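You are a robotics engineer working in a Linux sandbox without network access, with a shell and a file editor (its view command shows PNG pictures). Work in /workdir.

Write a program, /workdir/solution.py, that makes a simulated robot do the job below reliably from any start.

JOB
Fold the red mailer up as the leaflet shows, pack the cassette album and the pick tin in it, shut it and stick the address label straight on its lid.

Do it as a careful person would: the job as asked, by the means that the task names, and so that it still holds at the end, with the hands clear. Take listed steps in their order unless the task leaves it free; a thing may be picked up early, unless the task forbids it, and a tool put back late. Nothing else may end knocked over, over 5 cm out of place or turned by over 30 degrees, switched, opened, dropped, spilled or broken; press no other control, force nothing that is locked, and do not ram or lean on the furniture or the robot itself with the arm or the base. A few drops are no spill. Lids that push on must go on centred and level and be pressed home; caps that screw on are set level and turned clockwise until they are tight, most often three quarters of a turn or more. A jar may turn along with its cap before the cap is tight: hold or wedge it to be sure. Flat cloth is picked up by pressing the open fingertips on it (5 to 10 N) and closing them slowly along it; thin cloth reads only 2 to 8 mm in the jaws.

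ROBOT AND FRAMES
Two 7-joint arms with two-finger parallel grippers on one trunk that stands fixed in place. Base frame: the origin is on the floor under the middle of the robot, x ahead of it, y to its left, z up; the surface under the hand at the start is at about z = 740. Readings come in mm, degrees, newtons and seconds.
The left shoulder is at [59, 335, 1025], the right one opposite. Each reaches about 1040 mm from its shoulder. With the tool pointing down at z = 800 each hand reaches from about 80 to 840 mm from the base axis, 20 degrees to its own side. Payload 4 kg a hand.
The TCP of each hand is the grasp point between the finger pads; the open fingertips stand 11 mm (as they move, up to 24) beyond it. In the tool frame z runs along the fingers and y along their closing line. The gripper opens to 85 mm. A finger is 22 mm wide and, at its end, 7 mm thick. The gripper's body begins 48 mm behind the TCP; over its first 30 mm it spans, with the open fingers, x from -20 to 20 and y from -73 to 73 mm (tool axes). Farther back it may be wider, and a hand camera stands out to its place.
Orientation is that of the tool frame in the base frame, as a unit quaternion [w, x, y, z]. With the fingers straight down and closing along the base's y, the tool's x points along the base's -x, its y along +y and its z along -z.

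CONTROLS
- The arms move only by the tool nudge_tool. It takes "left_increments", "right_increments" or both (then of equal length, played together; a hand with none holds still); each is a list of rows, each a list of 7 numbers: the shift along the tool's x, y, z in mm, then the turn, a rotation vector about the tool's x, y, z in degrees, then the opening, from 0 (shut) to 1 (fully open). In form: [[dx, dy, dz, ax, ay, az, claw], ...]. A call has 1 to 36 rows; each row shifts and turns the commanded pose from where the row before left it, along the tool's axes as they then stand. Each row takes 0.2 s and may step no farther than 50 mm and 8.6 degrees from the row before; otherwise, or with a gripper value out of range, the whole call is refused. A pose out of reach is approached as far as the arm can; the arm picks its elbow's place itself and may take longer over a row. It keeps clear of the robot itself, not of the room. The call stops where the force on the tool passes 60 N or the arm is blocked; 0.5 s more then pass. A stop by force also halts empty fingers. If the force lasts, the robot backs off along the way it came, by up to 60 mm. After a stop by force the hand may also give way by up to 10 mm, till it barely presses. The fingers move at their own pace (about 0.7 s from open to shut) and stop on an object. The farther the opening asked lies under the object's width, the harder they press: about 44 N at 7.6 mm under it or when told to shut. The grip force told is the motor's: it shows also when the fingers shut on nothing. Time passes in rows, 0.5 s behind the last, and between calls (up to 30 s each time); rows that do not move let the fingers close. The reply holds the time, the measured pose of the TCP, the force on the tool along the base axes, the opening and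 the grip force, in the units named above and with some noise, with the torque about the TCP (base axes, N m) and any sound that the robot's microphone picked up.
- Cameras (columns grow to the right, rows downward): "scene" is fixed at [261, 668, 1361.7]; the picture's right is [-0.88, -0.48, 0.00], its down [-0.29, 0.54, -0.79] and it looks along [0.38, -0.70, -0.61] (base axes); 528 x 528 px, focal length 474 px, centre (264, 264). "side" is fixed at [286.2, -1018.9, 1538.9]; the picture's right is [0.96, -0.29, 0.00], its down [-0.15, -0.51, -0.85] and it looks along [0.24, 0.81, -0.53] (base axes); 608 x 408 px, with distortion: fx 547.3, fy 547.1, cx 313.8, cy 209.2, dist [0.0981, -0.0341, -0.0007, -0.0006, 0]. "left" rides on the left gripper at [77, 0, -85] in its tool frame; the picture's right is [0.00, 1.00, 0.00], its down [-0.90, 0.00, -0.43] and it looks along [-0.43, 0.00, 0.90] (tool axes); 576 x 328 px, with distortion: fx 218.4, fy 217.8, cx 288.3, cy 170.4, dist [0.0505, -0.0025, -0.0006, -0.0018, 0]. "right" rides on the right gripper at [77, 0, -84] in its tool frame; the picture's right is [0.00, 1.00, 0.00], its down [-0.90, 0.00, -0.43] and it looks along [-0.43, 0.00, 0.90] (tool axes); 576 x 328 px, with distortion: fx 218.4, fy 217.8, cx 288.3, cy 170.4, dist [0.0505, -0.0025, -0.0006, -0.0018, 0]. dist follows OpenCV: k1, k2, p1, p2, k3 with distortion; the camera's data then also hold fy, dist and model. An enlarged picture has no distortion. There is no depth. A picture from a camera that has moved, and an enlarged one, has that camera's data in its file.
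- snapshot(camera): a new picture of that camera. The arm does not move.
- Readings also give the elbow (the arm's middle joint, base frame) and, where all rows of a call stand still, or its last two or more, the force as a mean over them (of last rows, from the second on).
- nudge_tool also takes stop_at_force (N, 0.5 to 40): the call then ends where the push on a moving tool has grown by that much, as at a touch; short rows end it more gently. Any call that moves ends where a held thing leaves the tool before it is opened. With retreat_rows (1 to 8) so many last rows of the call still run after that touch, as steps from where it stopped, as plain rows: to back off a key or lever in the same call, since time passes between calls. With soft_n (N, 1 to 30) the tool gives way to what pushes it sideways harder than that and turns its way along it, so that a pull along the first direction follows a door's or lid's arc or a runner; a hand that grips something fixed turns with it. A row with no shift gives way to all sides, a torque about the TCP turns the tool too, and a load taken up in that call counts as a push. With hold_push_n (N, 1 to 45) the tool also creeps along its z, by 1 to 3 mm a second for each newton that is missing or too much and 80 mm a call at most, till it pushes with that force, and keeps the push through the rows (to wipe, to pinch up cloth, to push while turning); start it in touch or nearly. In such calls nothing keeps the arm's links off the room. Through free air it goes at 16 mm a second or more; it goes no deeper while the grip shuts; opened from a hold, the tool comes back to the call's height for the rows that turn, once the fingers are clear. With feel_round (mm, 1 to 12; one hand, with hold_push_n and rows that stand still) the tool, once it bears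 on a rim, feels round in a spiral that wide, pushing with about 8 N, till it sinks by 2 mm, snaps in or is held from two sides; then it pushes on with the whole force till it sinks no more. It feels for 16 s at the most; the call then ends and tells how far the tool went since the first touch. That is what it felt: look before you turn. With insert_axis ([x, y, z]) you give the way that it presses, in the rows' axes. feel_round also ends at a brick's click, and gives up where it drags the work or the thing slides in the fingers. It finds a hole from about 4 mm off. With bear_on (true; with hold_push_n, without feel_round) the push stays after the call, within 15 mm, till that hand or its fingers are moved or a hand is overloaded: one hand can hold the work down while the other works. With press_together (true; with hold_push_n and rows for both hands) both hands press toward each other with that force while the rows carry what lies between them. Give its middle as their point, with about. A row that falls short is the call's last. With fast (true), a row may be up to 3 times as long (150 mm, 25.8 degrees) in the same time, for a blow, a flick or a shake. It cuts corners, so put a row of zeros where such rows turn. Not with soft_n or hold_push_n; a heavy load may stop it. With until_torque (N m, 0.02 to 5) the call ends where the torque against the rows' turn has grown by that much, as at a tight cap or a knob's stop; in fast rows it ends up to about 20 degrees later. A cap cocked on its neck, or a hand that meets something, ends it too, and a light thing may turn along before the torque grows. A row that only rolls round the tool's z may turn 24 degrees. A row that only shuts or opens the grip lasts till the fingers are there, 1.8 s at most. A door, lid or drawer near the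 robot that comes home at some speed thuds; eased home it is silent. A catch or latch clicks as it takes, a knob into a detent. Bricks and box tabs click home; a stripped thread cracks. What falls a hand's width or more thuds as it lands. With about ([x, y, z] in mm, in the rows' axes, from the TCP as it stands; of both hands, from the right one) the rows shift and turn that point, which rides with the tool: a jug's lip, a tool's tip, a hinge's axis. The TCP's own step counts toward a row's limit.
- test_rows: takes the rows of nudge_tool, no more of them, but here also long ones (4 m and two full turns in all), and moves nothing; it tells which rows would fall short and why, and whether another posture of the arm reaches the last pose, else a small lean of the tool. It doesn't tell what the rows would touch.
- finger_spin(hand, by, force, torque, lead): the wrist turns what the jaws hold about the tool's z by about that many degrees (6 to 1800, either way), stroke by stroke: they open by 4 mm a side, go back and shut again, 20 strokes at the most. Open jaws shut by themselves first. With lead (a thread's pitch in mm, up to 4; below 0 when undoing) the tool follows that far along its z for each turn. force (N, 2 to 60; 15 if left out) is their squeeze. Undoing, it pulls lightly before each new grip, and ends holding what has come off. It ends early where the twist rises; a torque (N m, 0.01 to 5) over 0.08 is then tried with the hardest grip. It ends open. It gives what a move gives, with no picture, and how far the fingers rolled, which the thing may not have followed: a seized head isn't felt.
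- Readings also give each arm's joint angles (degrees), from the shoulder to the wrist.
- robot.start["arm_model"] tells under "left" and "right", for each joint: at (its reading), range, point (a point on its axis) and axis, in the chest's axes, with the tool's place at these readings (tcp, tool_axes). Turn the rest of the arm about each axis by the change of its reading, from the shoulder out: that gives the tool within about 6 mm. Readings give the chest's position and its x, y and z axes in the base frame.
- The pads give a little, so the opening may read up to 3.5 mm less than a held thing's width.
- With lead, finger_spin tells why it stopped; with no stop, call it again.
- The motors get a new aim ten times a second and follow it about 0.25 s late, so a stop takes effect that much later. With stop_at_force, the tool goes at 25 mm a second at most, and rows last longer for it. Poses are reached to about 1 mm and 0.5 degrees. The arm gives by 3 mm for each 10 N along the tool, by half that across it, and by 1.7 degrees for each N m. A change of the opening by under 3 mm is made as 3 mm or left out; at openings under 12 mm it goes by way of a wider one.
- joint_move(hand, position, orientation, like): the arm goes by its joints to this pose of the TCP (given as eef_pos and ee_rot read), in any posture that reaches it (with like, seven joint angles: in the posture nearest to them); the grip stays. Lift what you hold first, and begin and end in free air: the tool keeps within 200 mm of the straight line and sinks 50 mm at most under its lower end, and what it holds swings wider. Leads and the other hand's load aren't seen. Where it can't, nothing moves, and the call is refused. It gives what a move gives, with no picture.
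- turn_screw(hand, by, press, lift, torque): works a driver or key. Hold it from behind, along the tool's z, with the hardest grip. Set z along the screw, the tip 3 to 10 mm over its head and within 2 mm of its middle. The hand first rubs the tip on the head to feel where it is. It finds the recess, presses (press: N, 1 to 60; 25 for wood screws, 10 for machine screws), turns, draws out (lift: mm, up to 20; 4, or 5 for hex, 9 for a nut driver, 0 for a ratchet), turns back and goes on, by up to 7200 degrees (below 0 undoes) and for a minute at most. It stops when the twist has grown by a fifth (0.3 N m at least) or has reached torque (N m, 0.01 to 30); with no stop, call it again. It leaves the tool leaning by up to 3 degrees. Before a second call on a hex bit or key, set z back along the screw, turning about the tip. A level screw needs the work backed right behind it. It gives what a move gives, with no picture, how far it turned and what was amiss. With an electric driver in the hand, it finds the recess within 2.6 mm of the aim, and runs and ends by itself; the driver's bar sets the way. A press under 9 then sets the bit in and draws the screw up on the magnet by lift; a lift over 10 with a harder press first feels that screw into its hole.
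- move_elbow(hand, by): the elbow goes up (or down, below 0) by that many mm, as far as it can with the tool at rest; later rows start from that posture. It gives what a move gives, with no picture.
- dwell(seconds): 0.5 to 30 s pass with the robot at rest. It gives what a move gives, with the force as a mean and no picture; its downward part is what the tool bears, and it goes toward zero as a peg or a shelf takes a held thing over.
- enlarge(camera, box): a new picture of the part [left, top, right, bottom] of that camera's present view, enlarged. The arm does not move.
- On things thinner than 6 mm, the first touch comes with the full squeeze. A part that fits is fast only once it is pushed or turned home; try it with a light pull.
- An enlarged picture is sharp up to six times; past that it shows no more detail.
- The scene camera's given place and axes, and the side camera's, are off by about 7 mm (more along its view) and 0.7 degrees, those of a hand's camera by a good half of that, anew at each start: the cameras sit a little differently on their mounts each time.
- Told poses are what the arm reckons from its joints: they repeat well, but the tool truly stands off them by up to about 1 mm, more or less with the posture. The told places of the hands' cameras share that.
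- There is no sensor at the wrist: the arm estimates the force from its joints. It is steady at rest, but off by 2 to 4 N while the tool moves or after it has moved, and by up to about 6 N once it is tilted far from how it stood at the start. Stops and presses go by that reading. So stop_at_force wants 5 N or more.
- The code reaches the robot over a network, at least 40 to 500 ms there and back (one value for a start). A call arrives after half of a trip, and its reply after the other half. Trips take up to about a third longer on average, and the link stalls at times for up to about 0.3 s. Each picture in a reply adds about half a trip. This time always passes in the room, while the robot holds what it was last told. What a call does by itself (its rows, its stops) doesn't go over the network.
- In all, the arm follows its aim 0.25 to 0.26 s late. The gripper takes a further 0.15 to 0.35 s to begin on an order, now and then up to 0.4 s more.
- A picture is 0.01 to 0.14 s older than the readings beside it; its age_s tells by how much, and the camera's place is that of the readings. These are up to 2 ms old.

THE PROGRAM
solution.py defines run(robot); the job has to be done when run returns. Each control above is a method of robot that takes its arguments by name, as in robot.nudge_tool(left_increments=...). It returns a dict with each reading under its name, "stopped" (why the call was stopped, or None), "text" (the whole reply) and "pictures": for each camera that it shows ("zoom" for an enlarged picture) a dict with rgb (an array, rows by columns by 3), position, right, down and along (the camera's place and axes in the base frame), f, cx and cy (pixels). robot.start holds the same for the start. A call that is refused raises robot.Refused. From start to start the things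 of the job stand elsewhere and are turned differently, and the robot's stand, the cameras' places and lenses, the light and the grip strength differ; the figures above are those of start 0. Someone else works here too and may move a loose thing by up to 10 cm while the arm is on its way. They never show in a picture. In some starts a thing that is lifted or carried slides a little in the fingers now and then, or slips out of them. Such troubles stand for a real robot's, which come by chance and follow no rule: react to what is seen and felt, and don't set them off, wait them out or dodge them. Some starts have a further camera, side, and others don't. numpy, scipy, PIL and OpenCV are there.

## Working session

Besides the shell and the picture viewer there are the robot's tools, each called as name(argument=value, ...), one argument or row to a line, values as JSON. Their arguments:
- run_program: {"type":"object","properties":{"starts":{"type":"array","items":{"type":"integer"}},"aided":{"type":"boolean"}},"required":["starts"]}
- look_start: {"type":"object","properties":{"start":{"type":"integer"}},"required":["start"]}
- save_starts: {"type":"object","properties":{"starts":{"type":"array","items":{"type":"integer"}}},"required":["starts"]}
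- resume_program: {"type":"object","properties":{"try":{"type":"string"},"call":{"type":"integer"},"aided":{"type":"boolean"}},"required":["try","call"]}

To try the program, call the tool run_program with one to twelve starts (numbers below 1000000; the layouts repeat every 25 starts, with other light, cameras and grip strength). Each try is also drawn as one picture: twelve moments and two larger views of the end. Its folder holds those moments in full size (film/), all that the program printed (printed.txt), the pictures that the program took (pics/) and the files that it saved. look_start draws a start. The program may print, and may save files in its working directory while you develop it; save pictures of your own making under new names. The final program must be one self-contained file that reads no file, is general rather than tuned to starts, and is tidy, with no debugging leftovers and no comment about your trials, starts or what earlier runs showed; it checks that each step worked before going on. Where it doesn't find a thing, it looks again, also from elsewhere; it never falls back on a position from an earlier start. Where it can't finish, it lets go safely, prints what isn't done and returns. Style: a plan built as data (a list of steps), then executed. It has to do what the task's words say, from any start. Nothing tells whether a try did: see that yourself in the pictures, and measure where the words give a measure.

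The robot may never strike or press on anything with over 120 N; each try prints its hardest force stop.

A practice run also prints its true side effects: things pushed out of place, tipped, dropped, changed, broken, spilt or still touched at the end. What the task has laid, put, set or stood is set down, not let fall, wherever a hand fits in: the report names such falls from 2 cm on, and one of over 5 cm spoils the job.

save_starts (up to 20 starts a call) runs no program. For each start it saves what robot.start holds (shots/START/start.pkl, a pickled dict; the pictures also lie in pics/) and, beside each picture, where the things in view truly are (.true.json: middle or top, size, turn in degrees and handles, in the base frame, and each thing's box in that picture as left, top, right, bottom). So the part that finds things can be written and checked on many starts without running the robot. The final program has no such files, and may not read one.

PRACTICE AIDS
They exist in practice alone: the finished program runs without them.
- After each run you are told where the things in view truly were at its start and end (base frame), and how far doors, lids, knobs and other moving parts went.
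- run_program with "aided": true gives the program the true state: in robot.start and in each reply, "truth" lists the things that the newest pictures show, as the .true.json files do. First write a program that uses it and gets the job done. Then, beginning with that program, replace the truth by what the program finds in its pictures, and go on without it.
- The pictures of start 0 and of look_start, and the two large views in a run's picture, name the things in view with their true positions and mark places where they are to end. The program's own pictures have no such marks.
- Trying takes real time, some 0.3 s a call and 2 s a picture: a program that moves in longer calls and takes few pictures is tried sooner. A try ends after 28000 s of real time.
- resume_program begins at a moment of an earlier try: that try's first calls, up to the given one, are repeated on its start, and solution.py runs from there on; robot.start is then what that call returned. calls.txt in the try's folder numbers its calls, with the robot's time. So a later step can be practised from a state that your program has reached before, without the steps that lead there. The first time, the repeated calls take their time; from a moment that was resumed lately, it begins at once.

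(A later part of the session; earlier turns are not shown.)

View /workdir/view/scenes0.png

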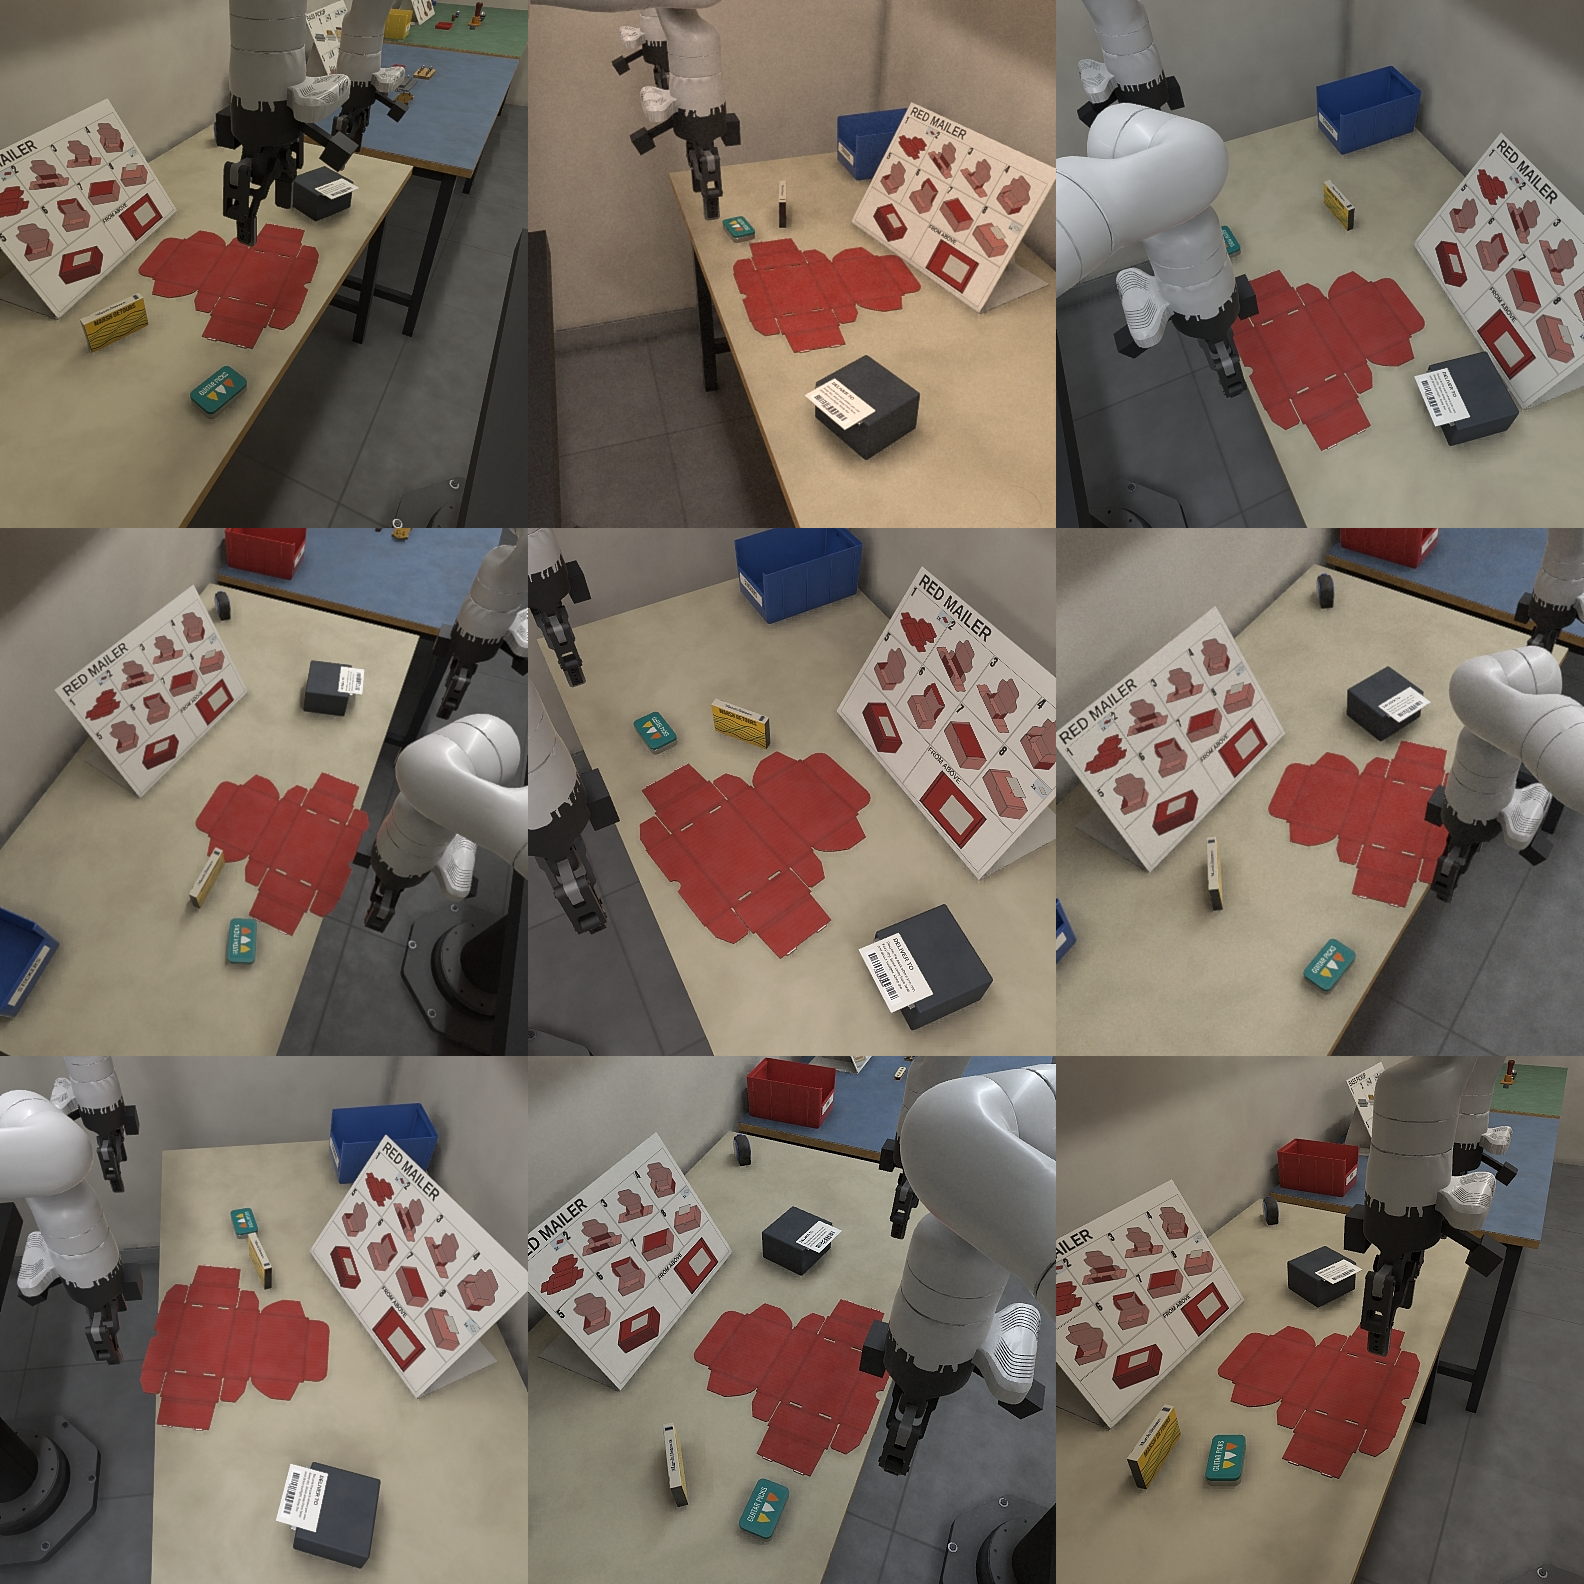

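View /workdir/view/scenes1.png

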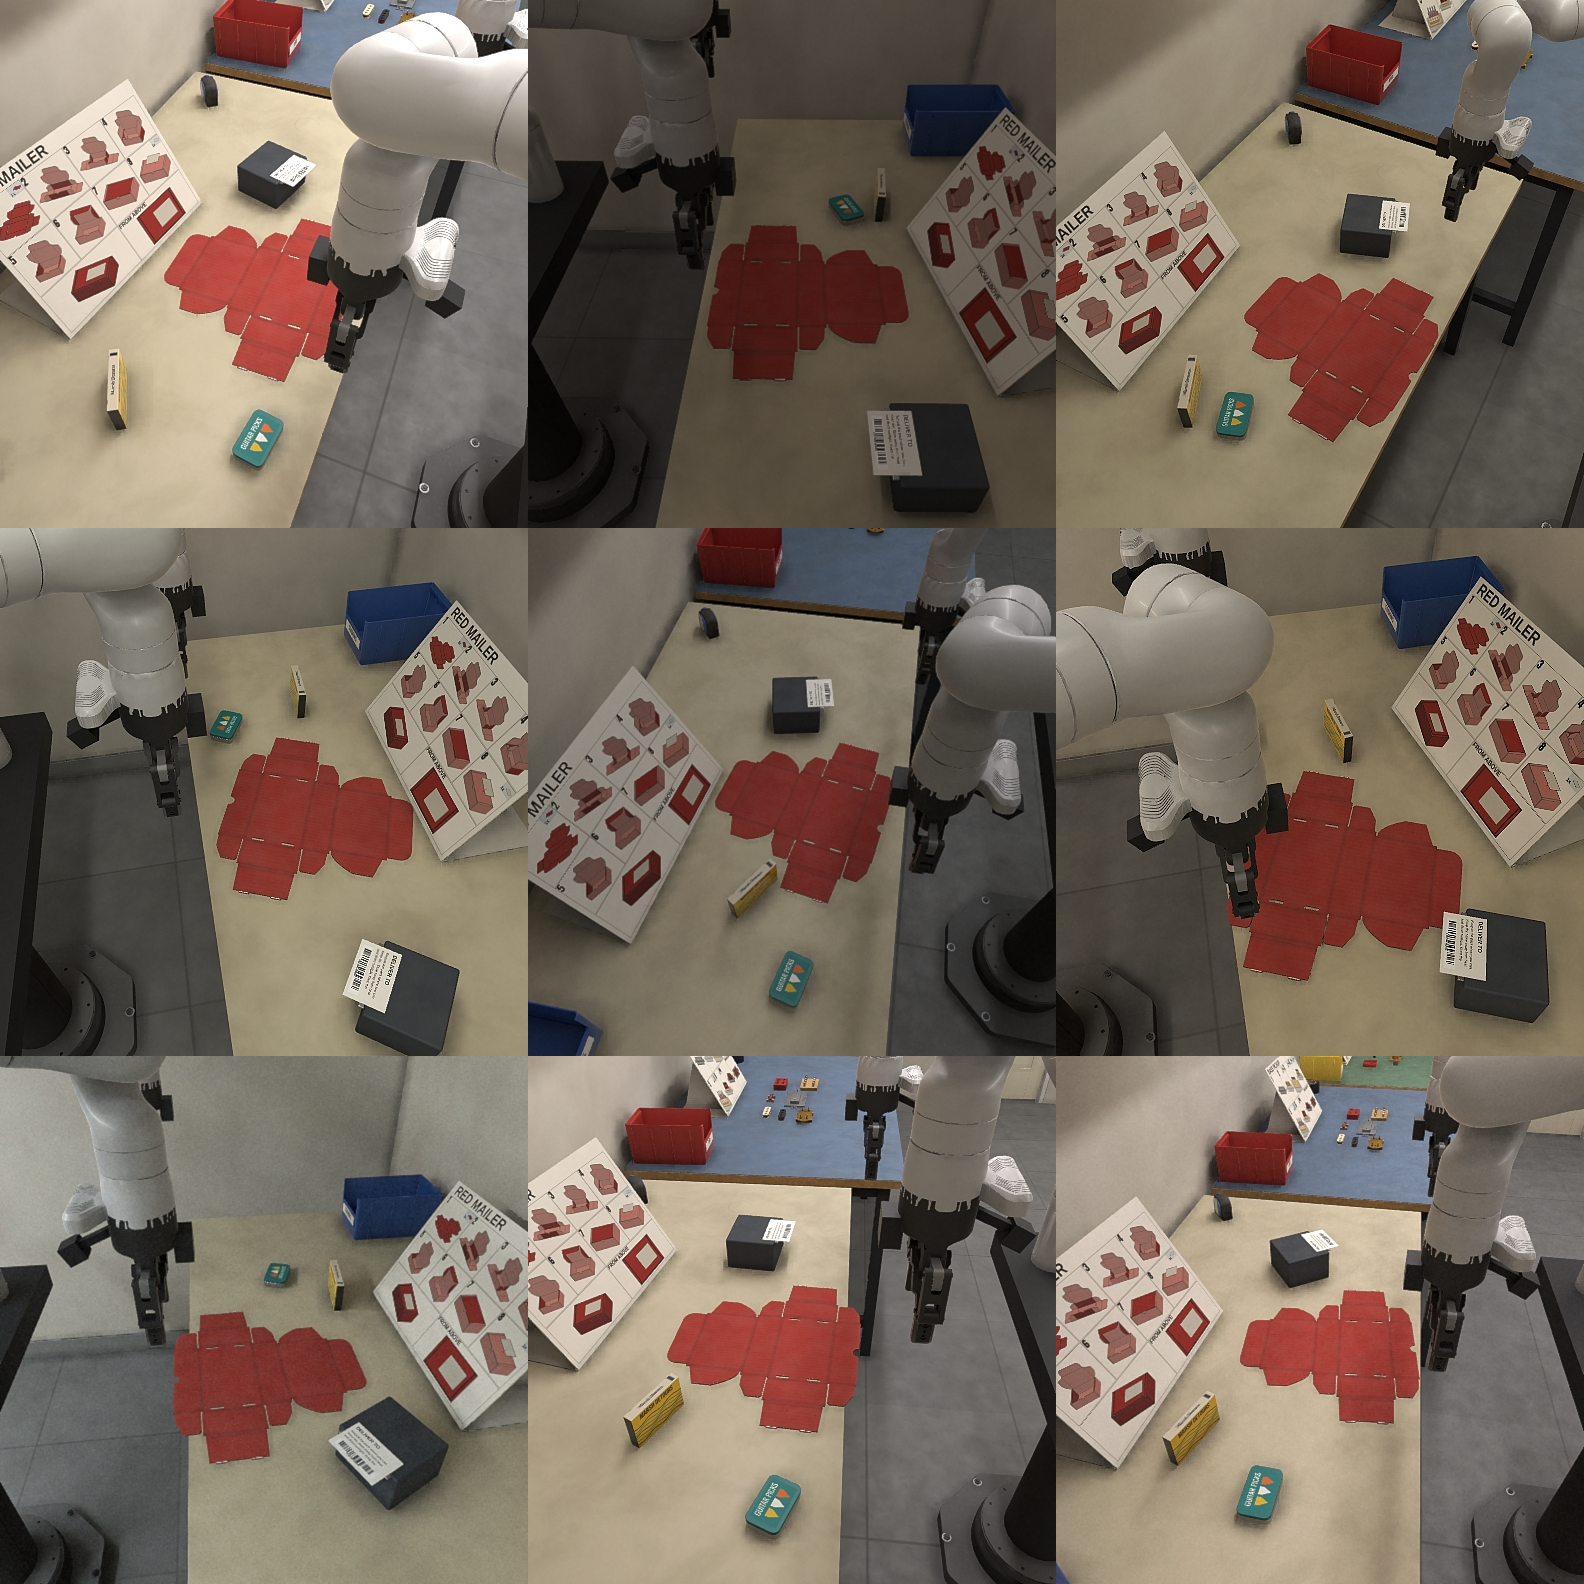

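```bash
cd /workdir; cat > solution.py <<'E'
import numpy as np, json
from PIL import Image
from scipy.spatial.transform import Rotation as Rot
def q(R):
    x,y,z,w=Rot.from_matrix(R).as_quat(); return [w,x,y,z]
def run(robot):
    print(json.dumps(robot.start.get('truth'))[:200])
    D=np.diag([-1.,1,-1])
    # camera looks along -0.43 x +0.9 z
    R=Rot.from_euler('y',-30,degrees=True).as_matrix()@D
    r=robot.joint_move(hand='left',position=[400,450,1100],orientation=q(D))
    print(r['text'])
    r=robot.joint_move(hand='right',position=[760,-20,1050],orientation=q(R))
    print(r['text'])
    r=robot.snapshot(camera='right')
    r=robot.enlarge(camera='right',box=[140,0,440,200])
    print({k:(v if k!='rgb' else v.shape) for k,v in r['pictures']['zoom'].items()})
    R=Rot.from_euler('y',25,degrees=True).as_matrix()@D
    r=robot.joint_move(hand='right',position=[680,0,950],orientation=q(R))
    print(r['text'])
    r=robot.snapshot(camera='right')
    r=robot.enlarge(camera='right',box=[120,0,460,328])
    r=robot.enlarge(camera='scene',box=[290,380,510,528])
    r=robot.enlarge(camera='scene',box=[300,30,528,360])
E
```

```text
(no output)
```

run_program(
  starts=[4],
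  aided=true,
)

```text
start 4: the program crashed; ended at 7 s after 5 calls; force stops 0; side effects: none; picture: runs/003_start4/film.png
truly, at the start (base frame, mm): red mailer middle [626.0, 10.0, 741.0], turned -79.0 degrees; cassette album middle [750.0, 226.0, 774.0], turned -54.0 degrees; red mailer inside top [630.0, 11.0, 743.0], turned -79.0 degrees; pick tin middle [609.0, 302.0, 750.0], turned -83.0 degrees; address label middle [727.0, -303.0, 816.0], turned -95.0 degrees; red mailer left inner wall middle [594.0, 178.0, 741.0], turned to 0.0 degrees (shut 90.0, open 0.0); red mailer left front ear middle [529.0, 102.0, 741.0], turned to -0.0 degrees (shut 90.0, open 0.0); red mailer left wall top middle [599.0, 150.0, 741.0], turned to 0.0 degrees (shut 90.0, open 0.0); red mailer left outer wall middle [605.0, 122.0, 741.0], turned to -0.0 degrees (shut 90.0, open 0.0); red mailer left back ear middle [683.0, 131.0, 741.0], turned to 0.0 degrees (shut 90.0, open 0.0); red mailer front wall middle [549.0, -5.0, 741.0], turned to 0.0 degrees (shut 90.0, open 0.0); red mailer right front ear middle [570.0, -111.0, 741.0], turned to -0.0 degrees (shut 90.0, open 0.0); red mailer back wall middle [705.0, 25.0, 741.0], turned to -0.0 degrees (shut 90.0, open 0.0); red mailer left lid wing middle [764.0, 134.0, 741.0], turned to 0.0 degrees (shut 90.0, open 0.0); red mailer right wall top middle [653.0, -130.0, 741.0], turned to 0.0 degrees (shut 90.0, open 0.0); red mailer right outer wall middle [648.0, -102.0, 741.0], turned to -0.0 degrees (shut 90.0, open 0.0)
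truly, at the end (base frame, mm): red mailer middle [626.0, 10.0, 741.0], turned -79.0 degrees; cassette album middle [750.0, 226.0, 774.0], turned -54.0 degrees; red mailer inside top [630.0, 11.0, 743.0], turned -79.0 degrees; pick tin middle [609.0, 302.0, 750.0], turned -83.0 degrees; address label middle [727.0, -303.0, 816.0], turned -95.0 degrees; red mailer right lid wing middle [800.0, -53.0, 741.0], turned to 0.0 degrees (shut 90.0, open 0.0); red mailer lid middle [781.0, 40.0, 741.0], turned to -0.0 degrees (shut 90.0, open 0.0); red mailer back wall middle [705.0, 25.0, 741.0], turned to -0.0 degrees (shut 90.0, open 0.0); red mailer right back ear middle [724.0, -82.0, 741.0], turned to 0.0 degrees (shut 90.0, open 0.0); red mailer tuck flap middle [854.0, 54.0, 741.0], turned to -0.0 degrees (shut 90.0, open 0.0); red mailer right outer wall middle [648.0, -102.0, 741.0], turned to -0.0 degrees (shut 90.0, open 0.0); red mailer right wall top middle [653.0, -130.0, 741.0], turned to 0.0 degrees (shut 90.0, open 0.0); red mailer left lid wing middle [764.0, 134.0, 741.0], turned to 0.0 degrees (shut 90.0, open 0.0); leaflet middle [1036.0, -10.0, 873.0], turned -89.0 degrees; red mailer left back ear middle [683.0, 131.0, 741.0], turned to 0.0 degrees (shut 90.0, open 0.0); red mailer right inner wall middle [659.0, -158.0, 741.0], turned to 0.0 degrees (shut 90.0, open 0.0)
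truly, parts that move: red mailer left inner wall turns from 90 (shut) to 0 (open) degrees: 0 at the start, 0 to 0 on the way, 0 at the end; red mailer left front ear turns from 90 (shut) to 0 (open) degrees: -0 at the start, -0 to -0 on the way, -0 at the end; red mailer left wall top turns from 90 (shut) to 0 (open) degrees: 0 at the start, 0 to 0 on the way, 0 at the end; red mailer left outer wall turns from 90 (shut) to 0 (open) degrees: -0 at the start, -0 to -0 on the way, -0 at the end; red mailer left back ear turns from 90 (shut) to 0 (open) degrees: 0 at the start, 0 to 0 on the way, 0 at the end; red mailer front wall turns from 90 (shut) to 0 (open) degrees: 0 at the start, 0 to 0 on the way, 0 at the end; red mailer right front ear turns from 90 (shut) to 0 (open) degrees: -0 at the start, -0 to -0 on the way, -0 at the end; red mailer back wall turns from 90 (shut) to 0 (open) degrees: -0 at the start, -0 to -0 on the way, -0 at the end
[{"name": "red mailer", "centre": [626.0, 10.0, 741.0], "size": [176.0, 108.0, 3.0], "yaw": -79.0, "tilt": 0, "foot_top_z": [740.0, 743.0]}, {"name": "cassette album", "centre": [750.0, 226.0, 774.0],
time_s: 3.7
left_eef_pos: [399.8, 450.6, 1099.6]
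left_ee_rot: [0.001, 0.0, 1.0, 0.0]
left_ft_force: [0.4, -1.4, -0.4]
left_wrist_torque: [0.33, -0.04, -0.11]
left_finger_gap: 85.1
left_finger_force: 0.1
left_joint angles: [-70.9, 45.1, -108.8, 88.2, 43.8, 104.4, 148.8]
left_elbow: [142.9, 612.1, 1325.8]
right_eef_pos: [428.3, -167.1, 1084.5]
right_ee_rot: [0.0, 0.0, 1.0, 0.0]
right_ft_force: [-0.3, 0.2, 0.0]
right_wrist_torque: [-0.1, -0.18, -0.01]
right_finger_gap: 85.1
right_finger_force: 0.0
right_joint angles: [-9.1, 17.5, -45.1, 83.9, 12.3, 83.7, 144.0]
right_elbow: [180.0, -355.8, 1426.8]
chest position: [-0.1, 0.0, 1024.8]
chest axes: [[1.0, 0.0, 0.0], [0.0, 1.0, 0.0], [0.0, 0.0, 1.0]]
time_s: 6.7
left_eef_pos: [400.0, 450.3, 1099.7]
left_ee_rot: [0.0, 0.0, 1.0, 0.0]
left_ft_force: [0.1, -1.0, -0.3]
left_wrist_torque: [0.24, -0.12, -0.13]
left_finger_gap: 85.1
left_finger_force: 0.0
left_joint angles: [-70.8, 45.0, -108.7, 88.1, 43.8, 104.4, 148.8]
left_elbow: [143.1, 611.0, 1326.9]
right_eef_pos: [759.9, -19.5, 1050.3]
right_ee_rot: [0.257, 0.002, 0.966, 0.0]
right_ft_force: [-1.3, 0.3, -0.7]
right_wrist_torque: [-0.21, -0.3, -0.11]
right_finger_gap: 85.1
right_finger_force: 0.1
right_joint angles: [23.4, 49.8, -20.3, 38.5, 33.6, 69.6, 141.1]
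right_elbow: [356.0, -208.0, 1297.9]
chest position: [-0.1, 0.0, 1024.8]
chest axes: [[1.0, 0.0, 0.0], [0.0, 1.0, 0.0], [0.0, 0.0, 1.0]]
{'position': array([ 650.9,  -19.2, 1086.1]), 'right': array([0.0032, 1.    , 0.001 ]), 'down': array([ 0.5699, -0.0026,  0.8216]), 'along': array([ 0.8216, -0.0021, -0.5699]), 'f': 364.4, 'cx': 284.4, 'cy': 276.8, 'age_s': 0.093, 'rgb': (326, 576, 3)}
Traceback (most recent call last):
  File "solution.py", line 19, in run
    r=robot.joint_move(hand='right',position=[680,0,950],orientation=q(R))
Refused: it found no way there; nothing moved
```

```bash
cd /workdir; ls -R runs/003_start4; cat runs/003_start4/calls.txt
```

```text
runs/003_start4:
calls.txt
film
film.png
pics
printed.txt
solution.py

runs/003_start4/film:
00_0s.png
01_0s.png
02_0s.png
03_7s.png
04_7s.png
05_7s.png
06_7s.png
07_7s.png
08_7s.png
09_7s.png
10_7s.png
11_7s.png

runs/003_start4/pics:
000_left.json
000_left.png
000_right.json
000_right.png
000_scene.json
000_scene.png
000_side.json
000_side.png
004_right.json
004_right.png
005_zoom.json
005_zoom.png
1 3.7 s joint_move
2 6.7 s joint_move
3 6.8 s snapshot
4 6.9 s enlarge
```

View /workdir/runs/003_start4/film.png

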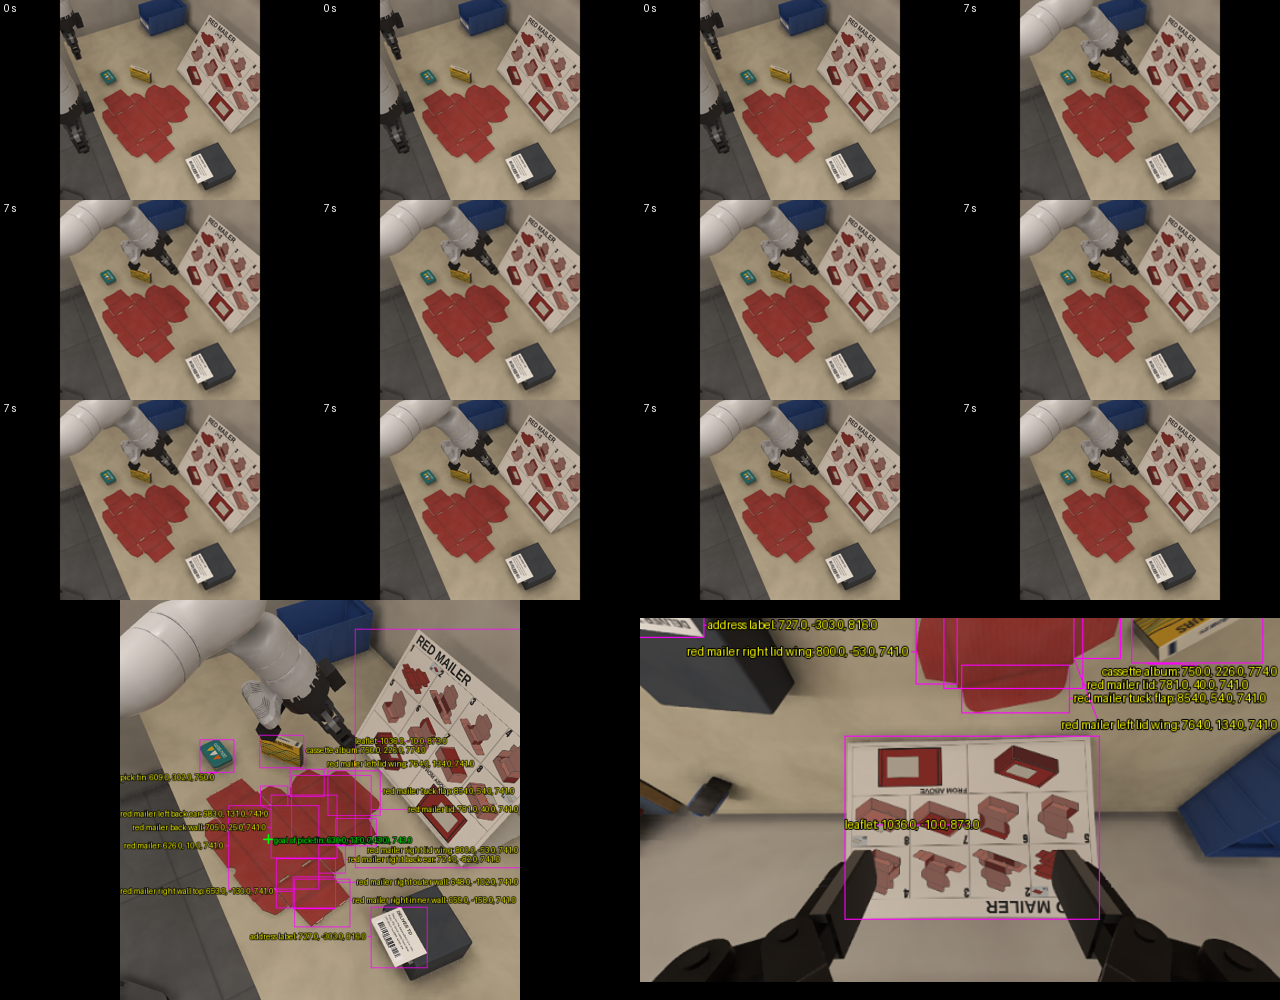

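```bash
cd /workdir; cat > solution.py <<'E'
import numpy as np, json
from PIL import Image
from scipy.spatial.transform import Rotation as Rot
def q(R):
    x,y,z,w=Rot.from_matrix(R).as_quat(); return [w,x,y,z]
def run(robot):
    D=np.diag([-1.,1,-1])
    T={}
    def add(r):
        for t in r.get('truth',[]): T[t['name']]=t
    add(robot.start)
    for b in [[290,380,510,528],[100,220,360,440],[140,320,260,400],[230,220,350,320]]:
        add(robot.enlarge(camera='scene',box=b))
    R=Rot.from_euler('y',-25,degrees=True).as_matrix()@D
    r=robot.joint_move(hand='left',position=[400,450,1100],orientation=q(D))
    r=robot.joint_move(hand='right',position=[840,-20,1020],orientation=q(R))
    add(robot.snapshot(camera='right'))
    for b in [[140,40,440,250],[150,60,300,160],[280,60,430,160],[150,130,300,230],[280,130,430,230]]:
        add(robot.enlarge(camera='right',box=b))
    r=robot.joint_move(hand='right',position=[720,20,960],orientation=q(D))
    add(robot.snapshot(camera='right'))
    add(robot.enlarge(camera='right',box=[120,0,460,260]))
    for t in T.values(): print(t)
E
```

```text
(no output)
```

run_program(
  starts=[4],
  aided=true,
)

```text
start 4: the program crashed; ended at 4 s after 6 calls; force stops 0; side effects: none; picture: runs/004_start4/film.png
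truly, at the start (base frame, mm): red mailer middle [626.0, 10.0, 741.0], turned -79.0 degrees; cassette album middle [750.0, 226.0, 774.0], turned -54.0 degrees; red mailer inside top [630.0, 11.0, 743.0], turned -79.0 degrees; pick tin middle [609.0, 302.0, 750.0], turned -83.0 degrees; address label middle [727.0, -303.0, 816.0], turned -95.0 degrees; red mailer left inner wall middle [594.0, 178.0, 741.0], turned to 0.0 degrees (shut 90.0, open 0.0); red mailer left front ear middle [529.0, 102.0, 741.0], turned to -0.0 degrees (shut 90.0, open 0.0); red mailer left wall top middle [599.0, 150.0, 741.0], turned to 0.0 degrees (shut 90.0, open 0.0); red mailer left outer wall middle [605.0, 122.0, 741.0], turned to -0.0 degrees (shut 90.0, open 0.0); red mailer left back ear middle [683.0, 131.0, 741.0], turned to 0.0 degrees (shut 90.0, open 0.0); red mailer front wall middle [549.0, -5.0, 741.0], turned to 0.0 degrees (shut 90.0, open 0.0); red mailer right front ear middle [570.0, -111.0, 741.0], turned to -0.0 degrees (shut 90.0, open 0.0); red mailer back wall middle [705.0, 25.0, 741.0], turned to -0.0 degrees (shut 90.0, open 0.0); red mailer left lid wing middle [764.0, 134.0, 741.0], turned to 0.0 degrees (shut 90.0, open 0.0); red mailer right wall top middle [653.0, -130.0, 741.0], turned to 0.0 degrees (shut 90.0, open 0.0); red mailer right outer wall middle [648.0, -102.0, 741.0], turned to -0.0 degrees (shut 90.0, open 0.0)
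truly, at the end (base frame, mm): red mailer middle [626.0, 10.0, 741.0], turned -79.0 degrees; cassette album middle [750.0, 226.0, 774.0], turned -54.0 degrees; red mailer inside top [630.0, 11.0, 743.0], turned -79.0 degrees; pick tin middle [609.0, 302.0, 750.0], turned -83.0 degrees; address label middle [727.0, -303.0, 816.0], turned -95.0 degrees; red mailer right front ear middle [570.0, -111.0, 741.0], turned to -0.0 degrees (shut 90.0, open 0.0); red mailer front wall middle [549.0, -5.0, 741.0], turned to 0.0 degrees (shut 90.0, open 0.0); red mailer right wall top middle [653.0, -130.0, 741.0], turned to 0.0 degrees (shut 90.0, open 0.0); red mailer right outer wall middle [648.0, -102.0, 741.0], turned to -0.0 degrees (shut 90.0, open 0.0); red mailer right inner wall middle [659.0, -158.0, 741.0], turned to 0.0 degrees (shut 90.0, open 0.0); red mailer left front ear middle [529.0, 102.0, 741.0], turned to -0.0 degrees (shut 90.0, open 0.0)
truly, parts that move: red mailer left inner wall turns from 90 (shut) to 0 (open) degrees: 0 at the start, 0 to 0 on the way, 0 at the end; red mailer left front ear turns from 90 (shut) to 0 (open) degrees: -0 at the start, -0 to -0 on the way, -0 at the end; red mailer left wall top turns from 90 (shut) to 0 (open) degrees: 0 at the start, 0 to 0 on the way, 0 at the end; red mailer left outer wall turns from 90 (shut) to 0 (open) degrees: -0 at the start, -0 to -0 on the way, -0 at the end; red mailer left back ear turns from 90 (shut) to 0 (open) degrees: 0 at the start, 0 to 0 on the way, 0 at the end; red mailer front wall turns from 90 (shut) to 0 (open) degrees: 0 at the start, 0 to 0 on the way, 0 at the end; red mailer right front ear turns from 90 (shut) to 0 (open) degrees: -0 at the start, -0 to -0 on the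 way, -0 at the end; red mailer back wall turns from 90 (shut) to 0 (open) degrees: -0 at the start, -0 to -0 on the way, -0 at the end
Traceback (most recent call last):
  File "solution.py", line 16, in run
    r=robot.joint_move(hand='right',position=[840,-20,1020],orientation=q(R))
Refused: it found no way there; nothing moved
```

```bash
cd /workdir; cat > solution.py <<'E'
import numpy as np, json
from PIL import Image
from scipy.spatial.transform import Rotation as Rot
def q(R):
    x,y,z,w=Rot.from_matrix(R).as_quat(); return [w,x,y,z]
def run(robot):
    D=np.diag([-1.,1,-1])
    T={}
    def add(r):
        for t in r.get('truth',[]): T[t['name']]=t
    add(robot.start)
    R=Rot.from_euler('y',-55,degrees=True).as_matrix()@D
    r=robot.joint_move(hand='left',position=[400,450,1100],orientation=q(D))
    r=robot.joint_move(hand='right',position=[820,-10,1080],orientation=q(R))
    add(robot.snapshot(camera='right'))
    for b in [[150,30,430,230],[170,30,300,130],[280,30,410,130],[170,100,300,200],[280,100,410,200]]:
        add(robot.enlarge(camera='right',box=b))
    R=Rot.from_euler('y',-10,degrees=True).as_matrix()@D
    r=robot.joint_move(hand='right',position=[680,20,960],orientation=q(R))
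    add(robot.snapshot(camera='right'))
    add(robot.enlarge(camera='right',box=[120,0,460,260]))
    for t in T.values(): print(t)
E
```

```text
(no output)
```

run_program(
  starts=[4],
  aided=true,
)

```text
start 4: the program ran to its end; ended at 11 s after 11 calls; force stops 0; side effects: none; picture: runs/005_start4/film.png
truly, at the start (base frame, mm): red mailer middle [626.0, 10.0, 741.0], turned -79.0 degrees; cassette album middle [750.0, 226.0, 774.0], turned -54.0 degrees; red mailer inside top [630.0, 11.0, 743.0], turned -79.0 degrees; pick tin middle [609.0, 302.0, 750.0], turned -83.0 degrees; address label middle [727.0, -303.0, 816.0], turned -95.0 degrees; red mailer left inner wall middle [594.0, 178.0, 741.0], turned to 0.0 degrees (shut 90.0, open 0.0); red mailer left front ear middle [529.0, 102.0, 741.0], turned to -0.0 degrees (shut 90.0, open 0.0); red mailer left wall top middle [599.0, 150.0, 741.0], turned to 0.0 degrees (shut 90.0, open 0.0); red mailer left outer wall middle [605.0, 122.0, 741.0], turned to -0.0 degrees (shut 90.0, open 0.0); red mailer left back ear middle [683.0, 131.0, 741.0], turned to 0.0 degrees (shut 90.0, open 0.0); red mailer front wall middle [549.0, -5.0, 741.0], turned to 0.0 degrees (shut 90.0, open 0.0); red mailer right front ear middle [570.0, -111.0, 741.0], turned to -0.0 degrees (shut 90.0, open 0.0); red mailer back wall middle [705.0, 25.0, 741.0], turned to -0.0 degrees (shut 90.0, open 0.0); red mailer left lid wing middle [764.0, 134.0, 741.0], turned to 0.0 degrees (shut 90.0, open 0.0); red mailer right wall top middle [653.0, -130.0, 741.0], turned to 0.0 degrees (shut 90.0, open 0.0); red mailer right outer wall middle [648.0, -102.0, 741.0], turned to -0.0 degrees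 (shut 90.0, open 0.0)
truly, at the end (base frame, mm): red mailer middle [626.0, 10.0, 741.0], turned -79.0 degrees; cassette album middle [750.0, 226.0, 774.0], turned -54.0 degrees; red mailer inside top [630.0, 11.0, 743.0], turned -79.0 degrees; pick tin middle [609.0, 302.0, 750.0], turned -83.0 degrees; address label middle [727.0, -303.0, 816.0], turned -95.0 degrees; red mailer back wall middle [705.0, 25.0, 741.0], turned to -0.0 degrees (shut 90.0, open 0.0); red mailer lid middle [781.0, 40.0, 741.0], turned to -0.0 degrees (shut 90.0, open 0.0); red mailer right back ear middle [724.0, -82.0, 741.0], turned to 0.0 degrees (shut 90.0, open 0.0); red mailer left back ear middle [683.0, 131.0, 741.0], turned to 0.0 degrees (shut 90.0, open 0.0); red mailer right outer wall middle [648.0, -102.0, 741.0], turned to -0.0 degrees (shut 90.0, open 0.0); red mailer left outer wall middle [605.0, 122.0, 741.0], turned to -0.0 degrees (shut 90.0, open 0.0); red mailer front wall middle [549.0, -5.0, 741.0], turned to 0.0 degrees (shut 90.0, open 0.0); red mailer right lid wing middle [800.0, -53.0, 741.0], turned to 0.0 degrees (shut 90.0, open 0.0); red mailer left lid wing middle [764.0, 134.0, 741.0], turned to 0.0 degrees (shut 90.0, open 0.0); red mailer right wall top middle [653.0, -130.0, 741.0], turned to 0.0 degrees (shut 90.0, open 0.0); red mailer left wall top middle [599.0, 150.0, 741.0], turned to 0.0 degrees (shut 90.0, open 0.0)
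truly, parts that move: red mailer left inner wall turns from 90 (shut) to 0 (open) degrees: 0 at the start, 0 to 0 on the way, 0 at the end; red mailer left front ear turns from 90 (shut) to 0 (open) degrees: -0 at the start, -0 to -0 on the way, -0 at the end; red mailer left wall top turns from 90 (shut) to 0 (open) degrees: 0 at the start, 0 to 0 on the way, 0 at the end; red mailer left outer wall turns from 90 (shut) to 0 (open) degrees: -0 at the start, -0 to -0 on the way, -0 at the end; red mailer left back ear turns from 90 (shut) to 0 (open) degrees: 0 at the start, 0 to 0 on the way, 0 at the end; red mailer front wall turns from 90 (shut) to 0 (open) degrees: 0 at the start, 0 to 0 on the way, 0 at the end; red mailer right front ear turns from 90 (shut) to 0 (open) degrees: -0 at the start, -0 to -0 on the way, -0 at the end; red mailer back wall turns from 90 (shut) to 0 (open) degrees: -0 at the start, -0 to -0 on the way, -0 at the end
 'axis': [0.98, 0.19, 0.0], 'pivot': [689.0, 109.0, 741.0], 'now': 0.0, 'shut_open': [90.0, 0.0]}
{'name': 'red mailer front wall', 'centre': [549.0, -5.0, 741.0], 'moves': 'turns', 'axis': [-0.19, 0.98, 0.0], 'pivot': [573.0, 0.0, 741.0], 'now': 0.0, 'shut_open': [90.0, 0.0]}
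{'name': 'red mailer right front ear', 'centre': [570.0, -111.0, 741.0], 'handles': [[577.0, -129.0, 741.0]], 'moves': 'turns', 'axis': [-0.98, -0.19, 0.0], 'pivot': [564.0, -89.0, 741.0], 'now': -0.0, 'shut_open': [90.0, 0.0]}
{'name': 'red mailer back wall', 'centre': [705.0, 25.0, 741.0], 'moves': 'turns', 'axis': [0.19, -0.98, 0.0], 'pivot': [679.0, 20.0, 741.0], 'now': -0.0, 'shut_open': [90.0, 0.0]}
{'name': 'red mailer left lid wing', 'centre': [764.0, 134.0, 741.0], 'handles': [[772.0, 151.0, 741.0]], 'moves': 'turns', 'axis': [0.98, 0.19, 0.0], 'pivot': [765.0, 115.0, 741.0], 'now': 0.0, 'shut_open': [90.0, 0.0]}
{'name': 'red mailer right wall top', 'centre': [653.0, -130.0, 741.0], 'moves': 'turns', 'axis': [-0.98, -0.19, 0.0], 'pivot': [653.0, -127.0, 741.0], 'now': 0.0, 'shut_open': [90.0, 0.0]}
{'name': 'red mailer right outer wall', 'centre': [648.0, -102.0, 741.0], 'moves': 'turns', 'axis': [-0.98, -0.19, 0.0], 'pivot': [643.0, -77.0, 741.0], 'now': -0.0, 'shut_open': [90.0, 0.0]}
{'name': 'leaflet', 'centre': [1036.0, -10.0, 873.0], 'size': [420.0, 193.0, 265.0], 'yaw': -89.0, 'tilt': 0, 'foot_top_z': [740.0, 1005.0]}
{'name': 'red mailer right lid wing', 'centre': [800.0, -53.0, 741.0], 'handles': [[815.0, -67.0, 741.0]], 'moves': 'turns', 'axis': [-0.98, -0.19, 0.0], 'pivot': [794.0, -36.0, 741.0], 'now': 0.0, 'shut_open': [90.0, 0.0]}
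{'name': 'red mailer lid', 'centre': [781.0, 40.0, 741.0], 'moves': 'turns', 'axis': [0.19, -0.98, 0.0], 'pivot': [729.0, 30.0, 741.0], 'now': -0.0, 'shut_open': [90.0, 0.0]}
{'name': 'red mailer tuck flap', 'centre': [854.0, 54.0, 741.0], 'handles': [[868.0, 57.0, 741.0]], 'moves': 'turns', 'axis': [0.19, -0.98, 0.0], 'pivot': [832.0, 50.0, 741.0], 'now': -0.0, 'shut_open': [90.0, 0.0]}
{'name': 'red mailer right back ear', 'centre': [724.0, -82.0, 741.0], 'handles': [[723.0, -100.0, 741.0]], 'moves': 'turns', 'axis': [-0.98, -0.19, 0.0], 'pivot': [721.0, -58.0, 741.0], 'now': 0.0, 'shut_open': [90.0, 0.0]}
{'name': 'red mailer right inner wall', 'centre': [659.0, -158.0, 741.0], 'handles': [[662.0, -175.0, 741.0]], 'moves': 'turns', 'axis': [-0.98, -0.19, 0.0], 'pivot': [654.0, -133.0, 741.0], 'now': 0.0, 'shut_open': [90.0, 0.0]}
```

```bash
cd /workdir; cat runs/005_start4/printed.txt | cut -c1-260; ls runs/005_start4/pics runs/004_start4/pics; python3 -c "
from PIL import Image
import glob
fs=sorted(glob.glob('runs/005_start4/pics/*zoom.png'))
W=Image.new('RGB',(1152,3*330))
for j,f in enumerate(fs):
    W.paste(Image.open(f).rotate(180),((j%2)*576,(j//2)*330))
W.save('view/leaf.png')
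fs=sorted(glob.glob('runs/004_start4/pics/*zoom.png'))
W=Image.new('RGB',(1056,1056))
for j,f in enumerate(fs):
    W.paste(Image.open(f),((j%2)*528,(j//2)*528))
W.save('view/z.png')
"
```

```text
{'name': 'red mailer', 'centre': [626.0, 10.0, 741.0], 'size': [176.0, 108.0, 3.0], 'yaw': -79.0, 'tilt': 0, 'foot_top_z': [740.0, 743.0]}
{'name': 'cassette album', 'centre': [750.0, 226.0, 774.0], 'size': [109.0, 17.0, 69.0], 'yaw': -54.0, 'tilt': 0, 'foot_top_z': [740.0, 809.0]}
{'name': 'red mailer inside', 'top': [630.0, 11.0, 743.0], 'size': [132.0, 81.0], 'yaw': -79.0}
{'name': 'pick tin', 'centre': [609.0, 302.0, 750.0], 'size': [83.0, 53.0, 20.0], 'yaw': -83.0, 'tilt': 0, 'foot_top_z': [740.0, 760.0]}
{'name': 'address label', 'centre': [727.0, -303.0, 816.0], 'size': [90.0, 60.0, 0.0], 'yaw': -95.0, 'tilt': 0, 'foot_top_z': [815.0, 816.0]}
{'name': 'red mailer left inner wall', 'centre': [594.0, 178.0, 741.0], 'handles': [[591.0, 195.0, 741.0]], 'moves': 'turns', 'axis': [0.98, 0.19, 0.0], 'pivot': [599.0, 153.0, 741.0], 'now': 0.0, 'shut_open': [90.0, 0.0]}
{'name': 'red mailer left front ear', 'centre': [529.0, 102.0, 741.0], 'handles': [[529.0, 121.0, 741.0]], 'moves': 'turns', 'axis': [0.98, 0.19, 0.0], 'pivot': [531.0, 78.0, 741.0], 'now': -0.0, 'shut_open': [90.0, 0.0]}
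{'name': 'red mailer left wall top', 'centre': [599.0, 150.0, 741.0], 'moves': 'turns', 'axis': [0.98, 0.19, 0.0], 'pivot': [600.0, 147.0, 741.0], 'now': 0.0, 'shut_open': [90.0, 0.0]}
{'name': 'red mailer left outer wall', 'centre': [605.0, 122.0, 741.0], 'moves': 'turns', 'axis': [0.98, 0.19, 0.0], 'pivot': [610.0, 97.0, 741.0], 'now': -0.0, 'shut_open': [90.0, 0.0]}
{'name': 'red mailer left back ear', 'centre': [683.0, 131.0, 741.0], 'handles': [[675.0, 149.0, 741.0]], 'moves': 'turns', 'axis': [0.98, 0.19, 0.0], 'pivot': [689.0, 109.0, 741.0], 'now': 0.0, 'shut_open': [90.0, 0.0]}
{'name': 'red mailer front wall', 'centre': [549.0, -5.0, 741.0], 'moves': 'turns', 'axis': [-0.19, 0.98, 0.0], 'pivot': [573.0, 0.0, 741.0], 'now': 0.0, 'shut_open': [90.0, 0.0]}
{'name': 'red mailer right front ear', 'centre': [570.0, -111.0, 741.0], 'handles': [[577.0, -129.0, 741.0]], 'moves': 'turns', 'axis': [-0.98, -0.19, 0.0], 'pivot': [564.0, -89.0, 741.0], 'now': -0.0, 'shut_open': [90.0, 0.0]}
{'name': 'red mailer back wall', 'centre': [705.0, 25.0, 741.0], 'moves': 'turns', 'axis': [0.19, -0.98, 0.0], 'pivot': [679.0, 20.0, 741.0], 'now': -0.0, 'shut_open': [90.0, 0.0]}
{'name': 'red mailer left lid wing', 'centre': [764.0, 134.0, 741.0], 'handles': [[772.0, 151.0, 741.0]], 'moves': 'turns', 'axis': [0.98, 0.19, 0.0], 'pivot': [765.0, 115.0, 741.0], 'now': 0.0, 'shut_open': [90.0, 0.0]}
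{'name': 'red mailer right wall top', 'centre': [653.0, -130.0, 741.0], 'moves': 'turns', 'axis': [-0.98, -0.19, 0.0], 'pivot': [653.0, -127.0, 741.0], 'now': 0.0, 'shut_open': [90.0, 0.0]}
{'name': 'red mailer right outer wall', 'centre': [648.0, -102.0, 741.0], 'moves': 'turns', 'axis': [-0.98, -0.19, 0.0], 'pivot': [643.0, -77.0, 741.0], 'now': -0.0, 'shut_open': [90.0, 0.0]}
{'name': 'leaflet', 'centre': [1036.0, -10.0, 873.0], 'size': [420.0, 193.0, 265.0], 'yaw': -89.0, 'tilt': 0, 'foot_top_z': [740.0, 1005.0]}
{'name': 'red mailer right lid wing', 'centre': [800.0, -53.0, 741.0], 'handles': [[815.0, -67.0, 741.0]], 'moves': 'turns', 'axis': [-0.98, -0.19, 0.0], 'pivot': [794.0, -36.0, 741.0], 'now': 0.0, 'shut_open': [90.0, 0.0]}
{'name': 'red mailer lid', 'centre': [781.0, 40.0, 741.0], 'moves': 'turns', 'axis': [0.19, -0.98, 0.0], 'pivot': [729.0, 30.0, 741.0], 'now': -0.0, 'shut_open': [90.0, 0.0]}
{'name': 'red mailer tuck flap', 'centre': [854.0, 54.0, 741.0], 'handles': [[868.0, 57.0, 741.0]], 'moves': 'turns', 'axis': [0.19, -0.98, 0.0], 'pivot': [832.0, 50.0, 741.0], 'now': -0.0, 'shut_open': [90.0, 0.0]}
{'name': 'red mailer right back ear', 'centre': [724.0, -82.0, 741.0], 'handles': [[723.0, -100.0, 741.0]], 'moves': 'turns', 'axis': [-0.98, -0.19, 0.0], 'pivot': [721.0, -58.0, 741.0], 'now': 0.0, 'shut_open': [90.0, 0.0]}
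{'name': 'red mailer right inner wall', 'centre': [659.0, -158.0, 741.0], 'handles': [[662.0, -175.0, 741.0]], 'moves': 'turns', 'axis': [-0.98, -0.19, 0.0], 'pivot': [654.0, -133.0, 741.0], 'now': 0.0, 'shut_open': [90.0, 0.0]}
runs/004_start4/pics:
000_left.json
000_left.png
000_right.json
000_right.png
000_scene.json
000_scene.png
000_side.json
000_side.png
001_zoom.json
001_zoom.png
002_zoom.json
002_zoom.png
003_zoom.json
003_zoom.png
004_zoom.json
004_zoom.png

runs/005_start4/pics:
000_left.json
000_left.png
000_right.json
000_right.png
000_scene.json
000_scene.png
000_side.json
000_side.png
004_right.json
004_right.png
005_zoom.json
005_zoom.png
006_zoom.json
006_zoom.png
007_zoom.json
007_zoom.png
008_zoom.json
008_zoom.png
009_zoom.json
009_zoom.png
011_right.json
011_right.png
012_zoom.json
012_zoom.png
```

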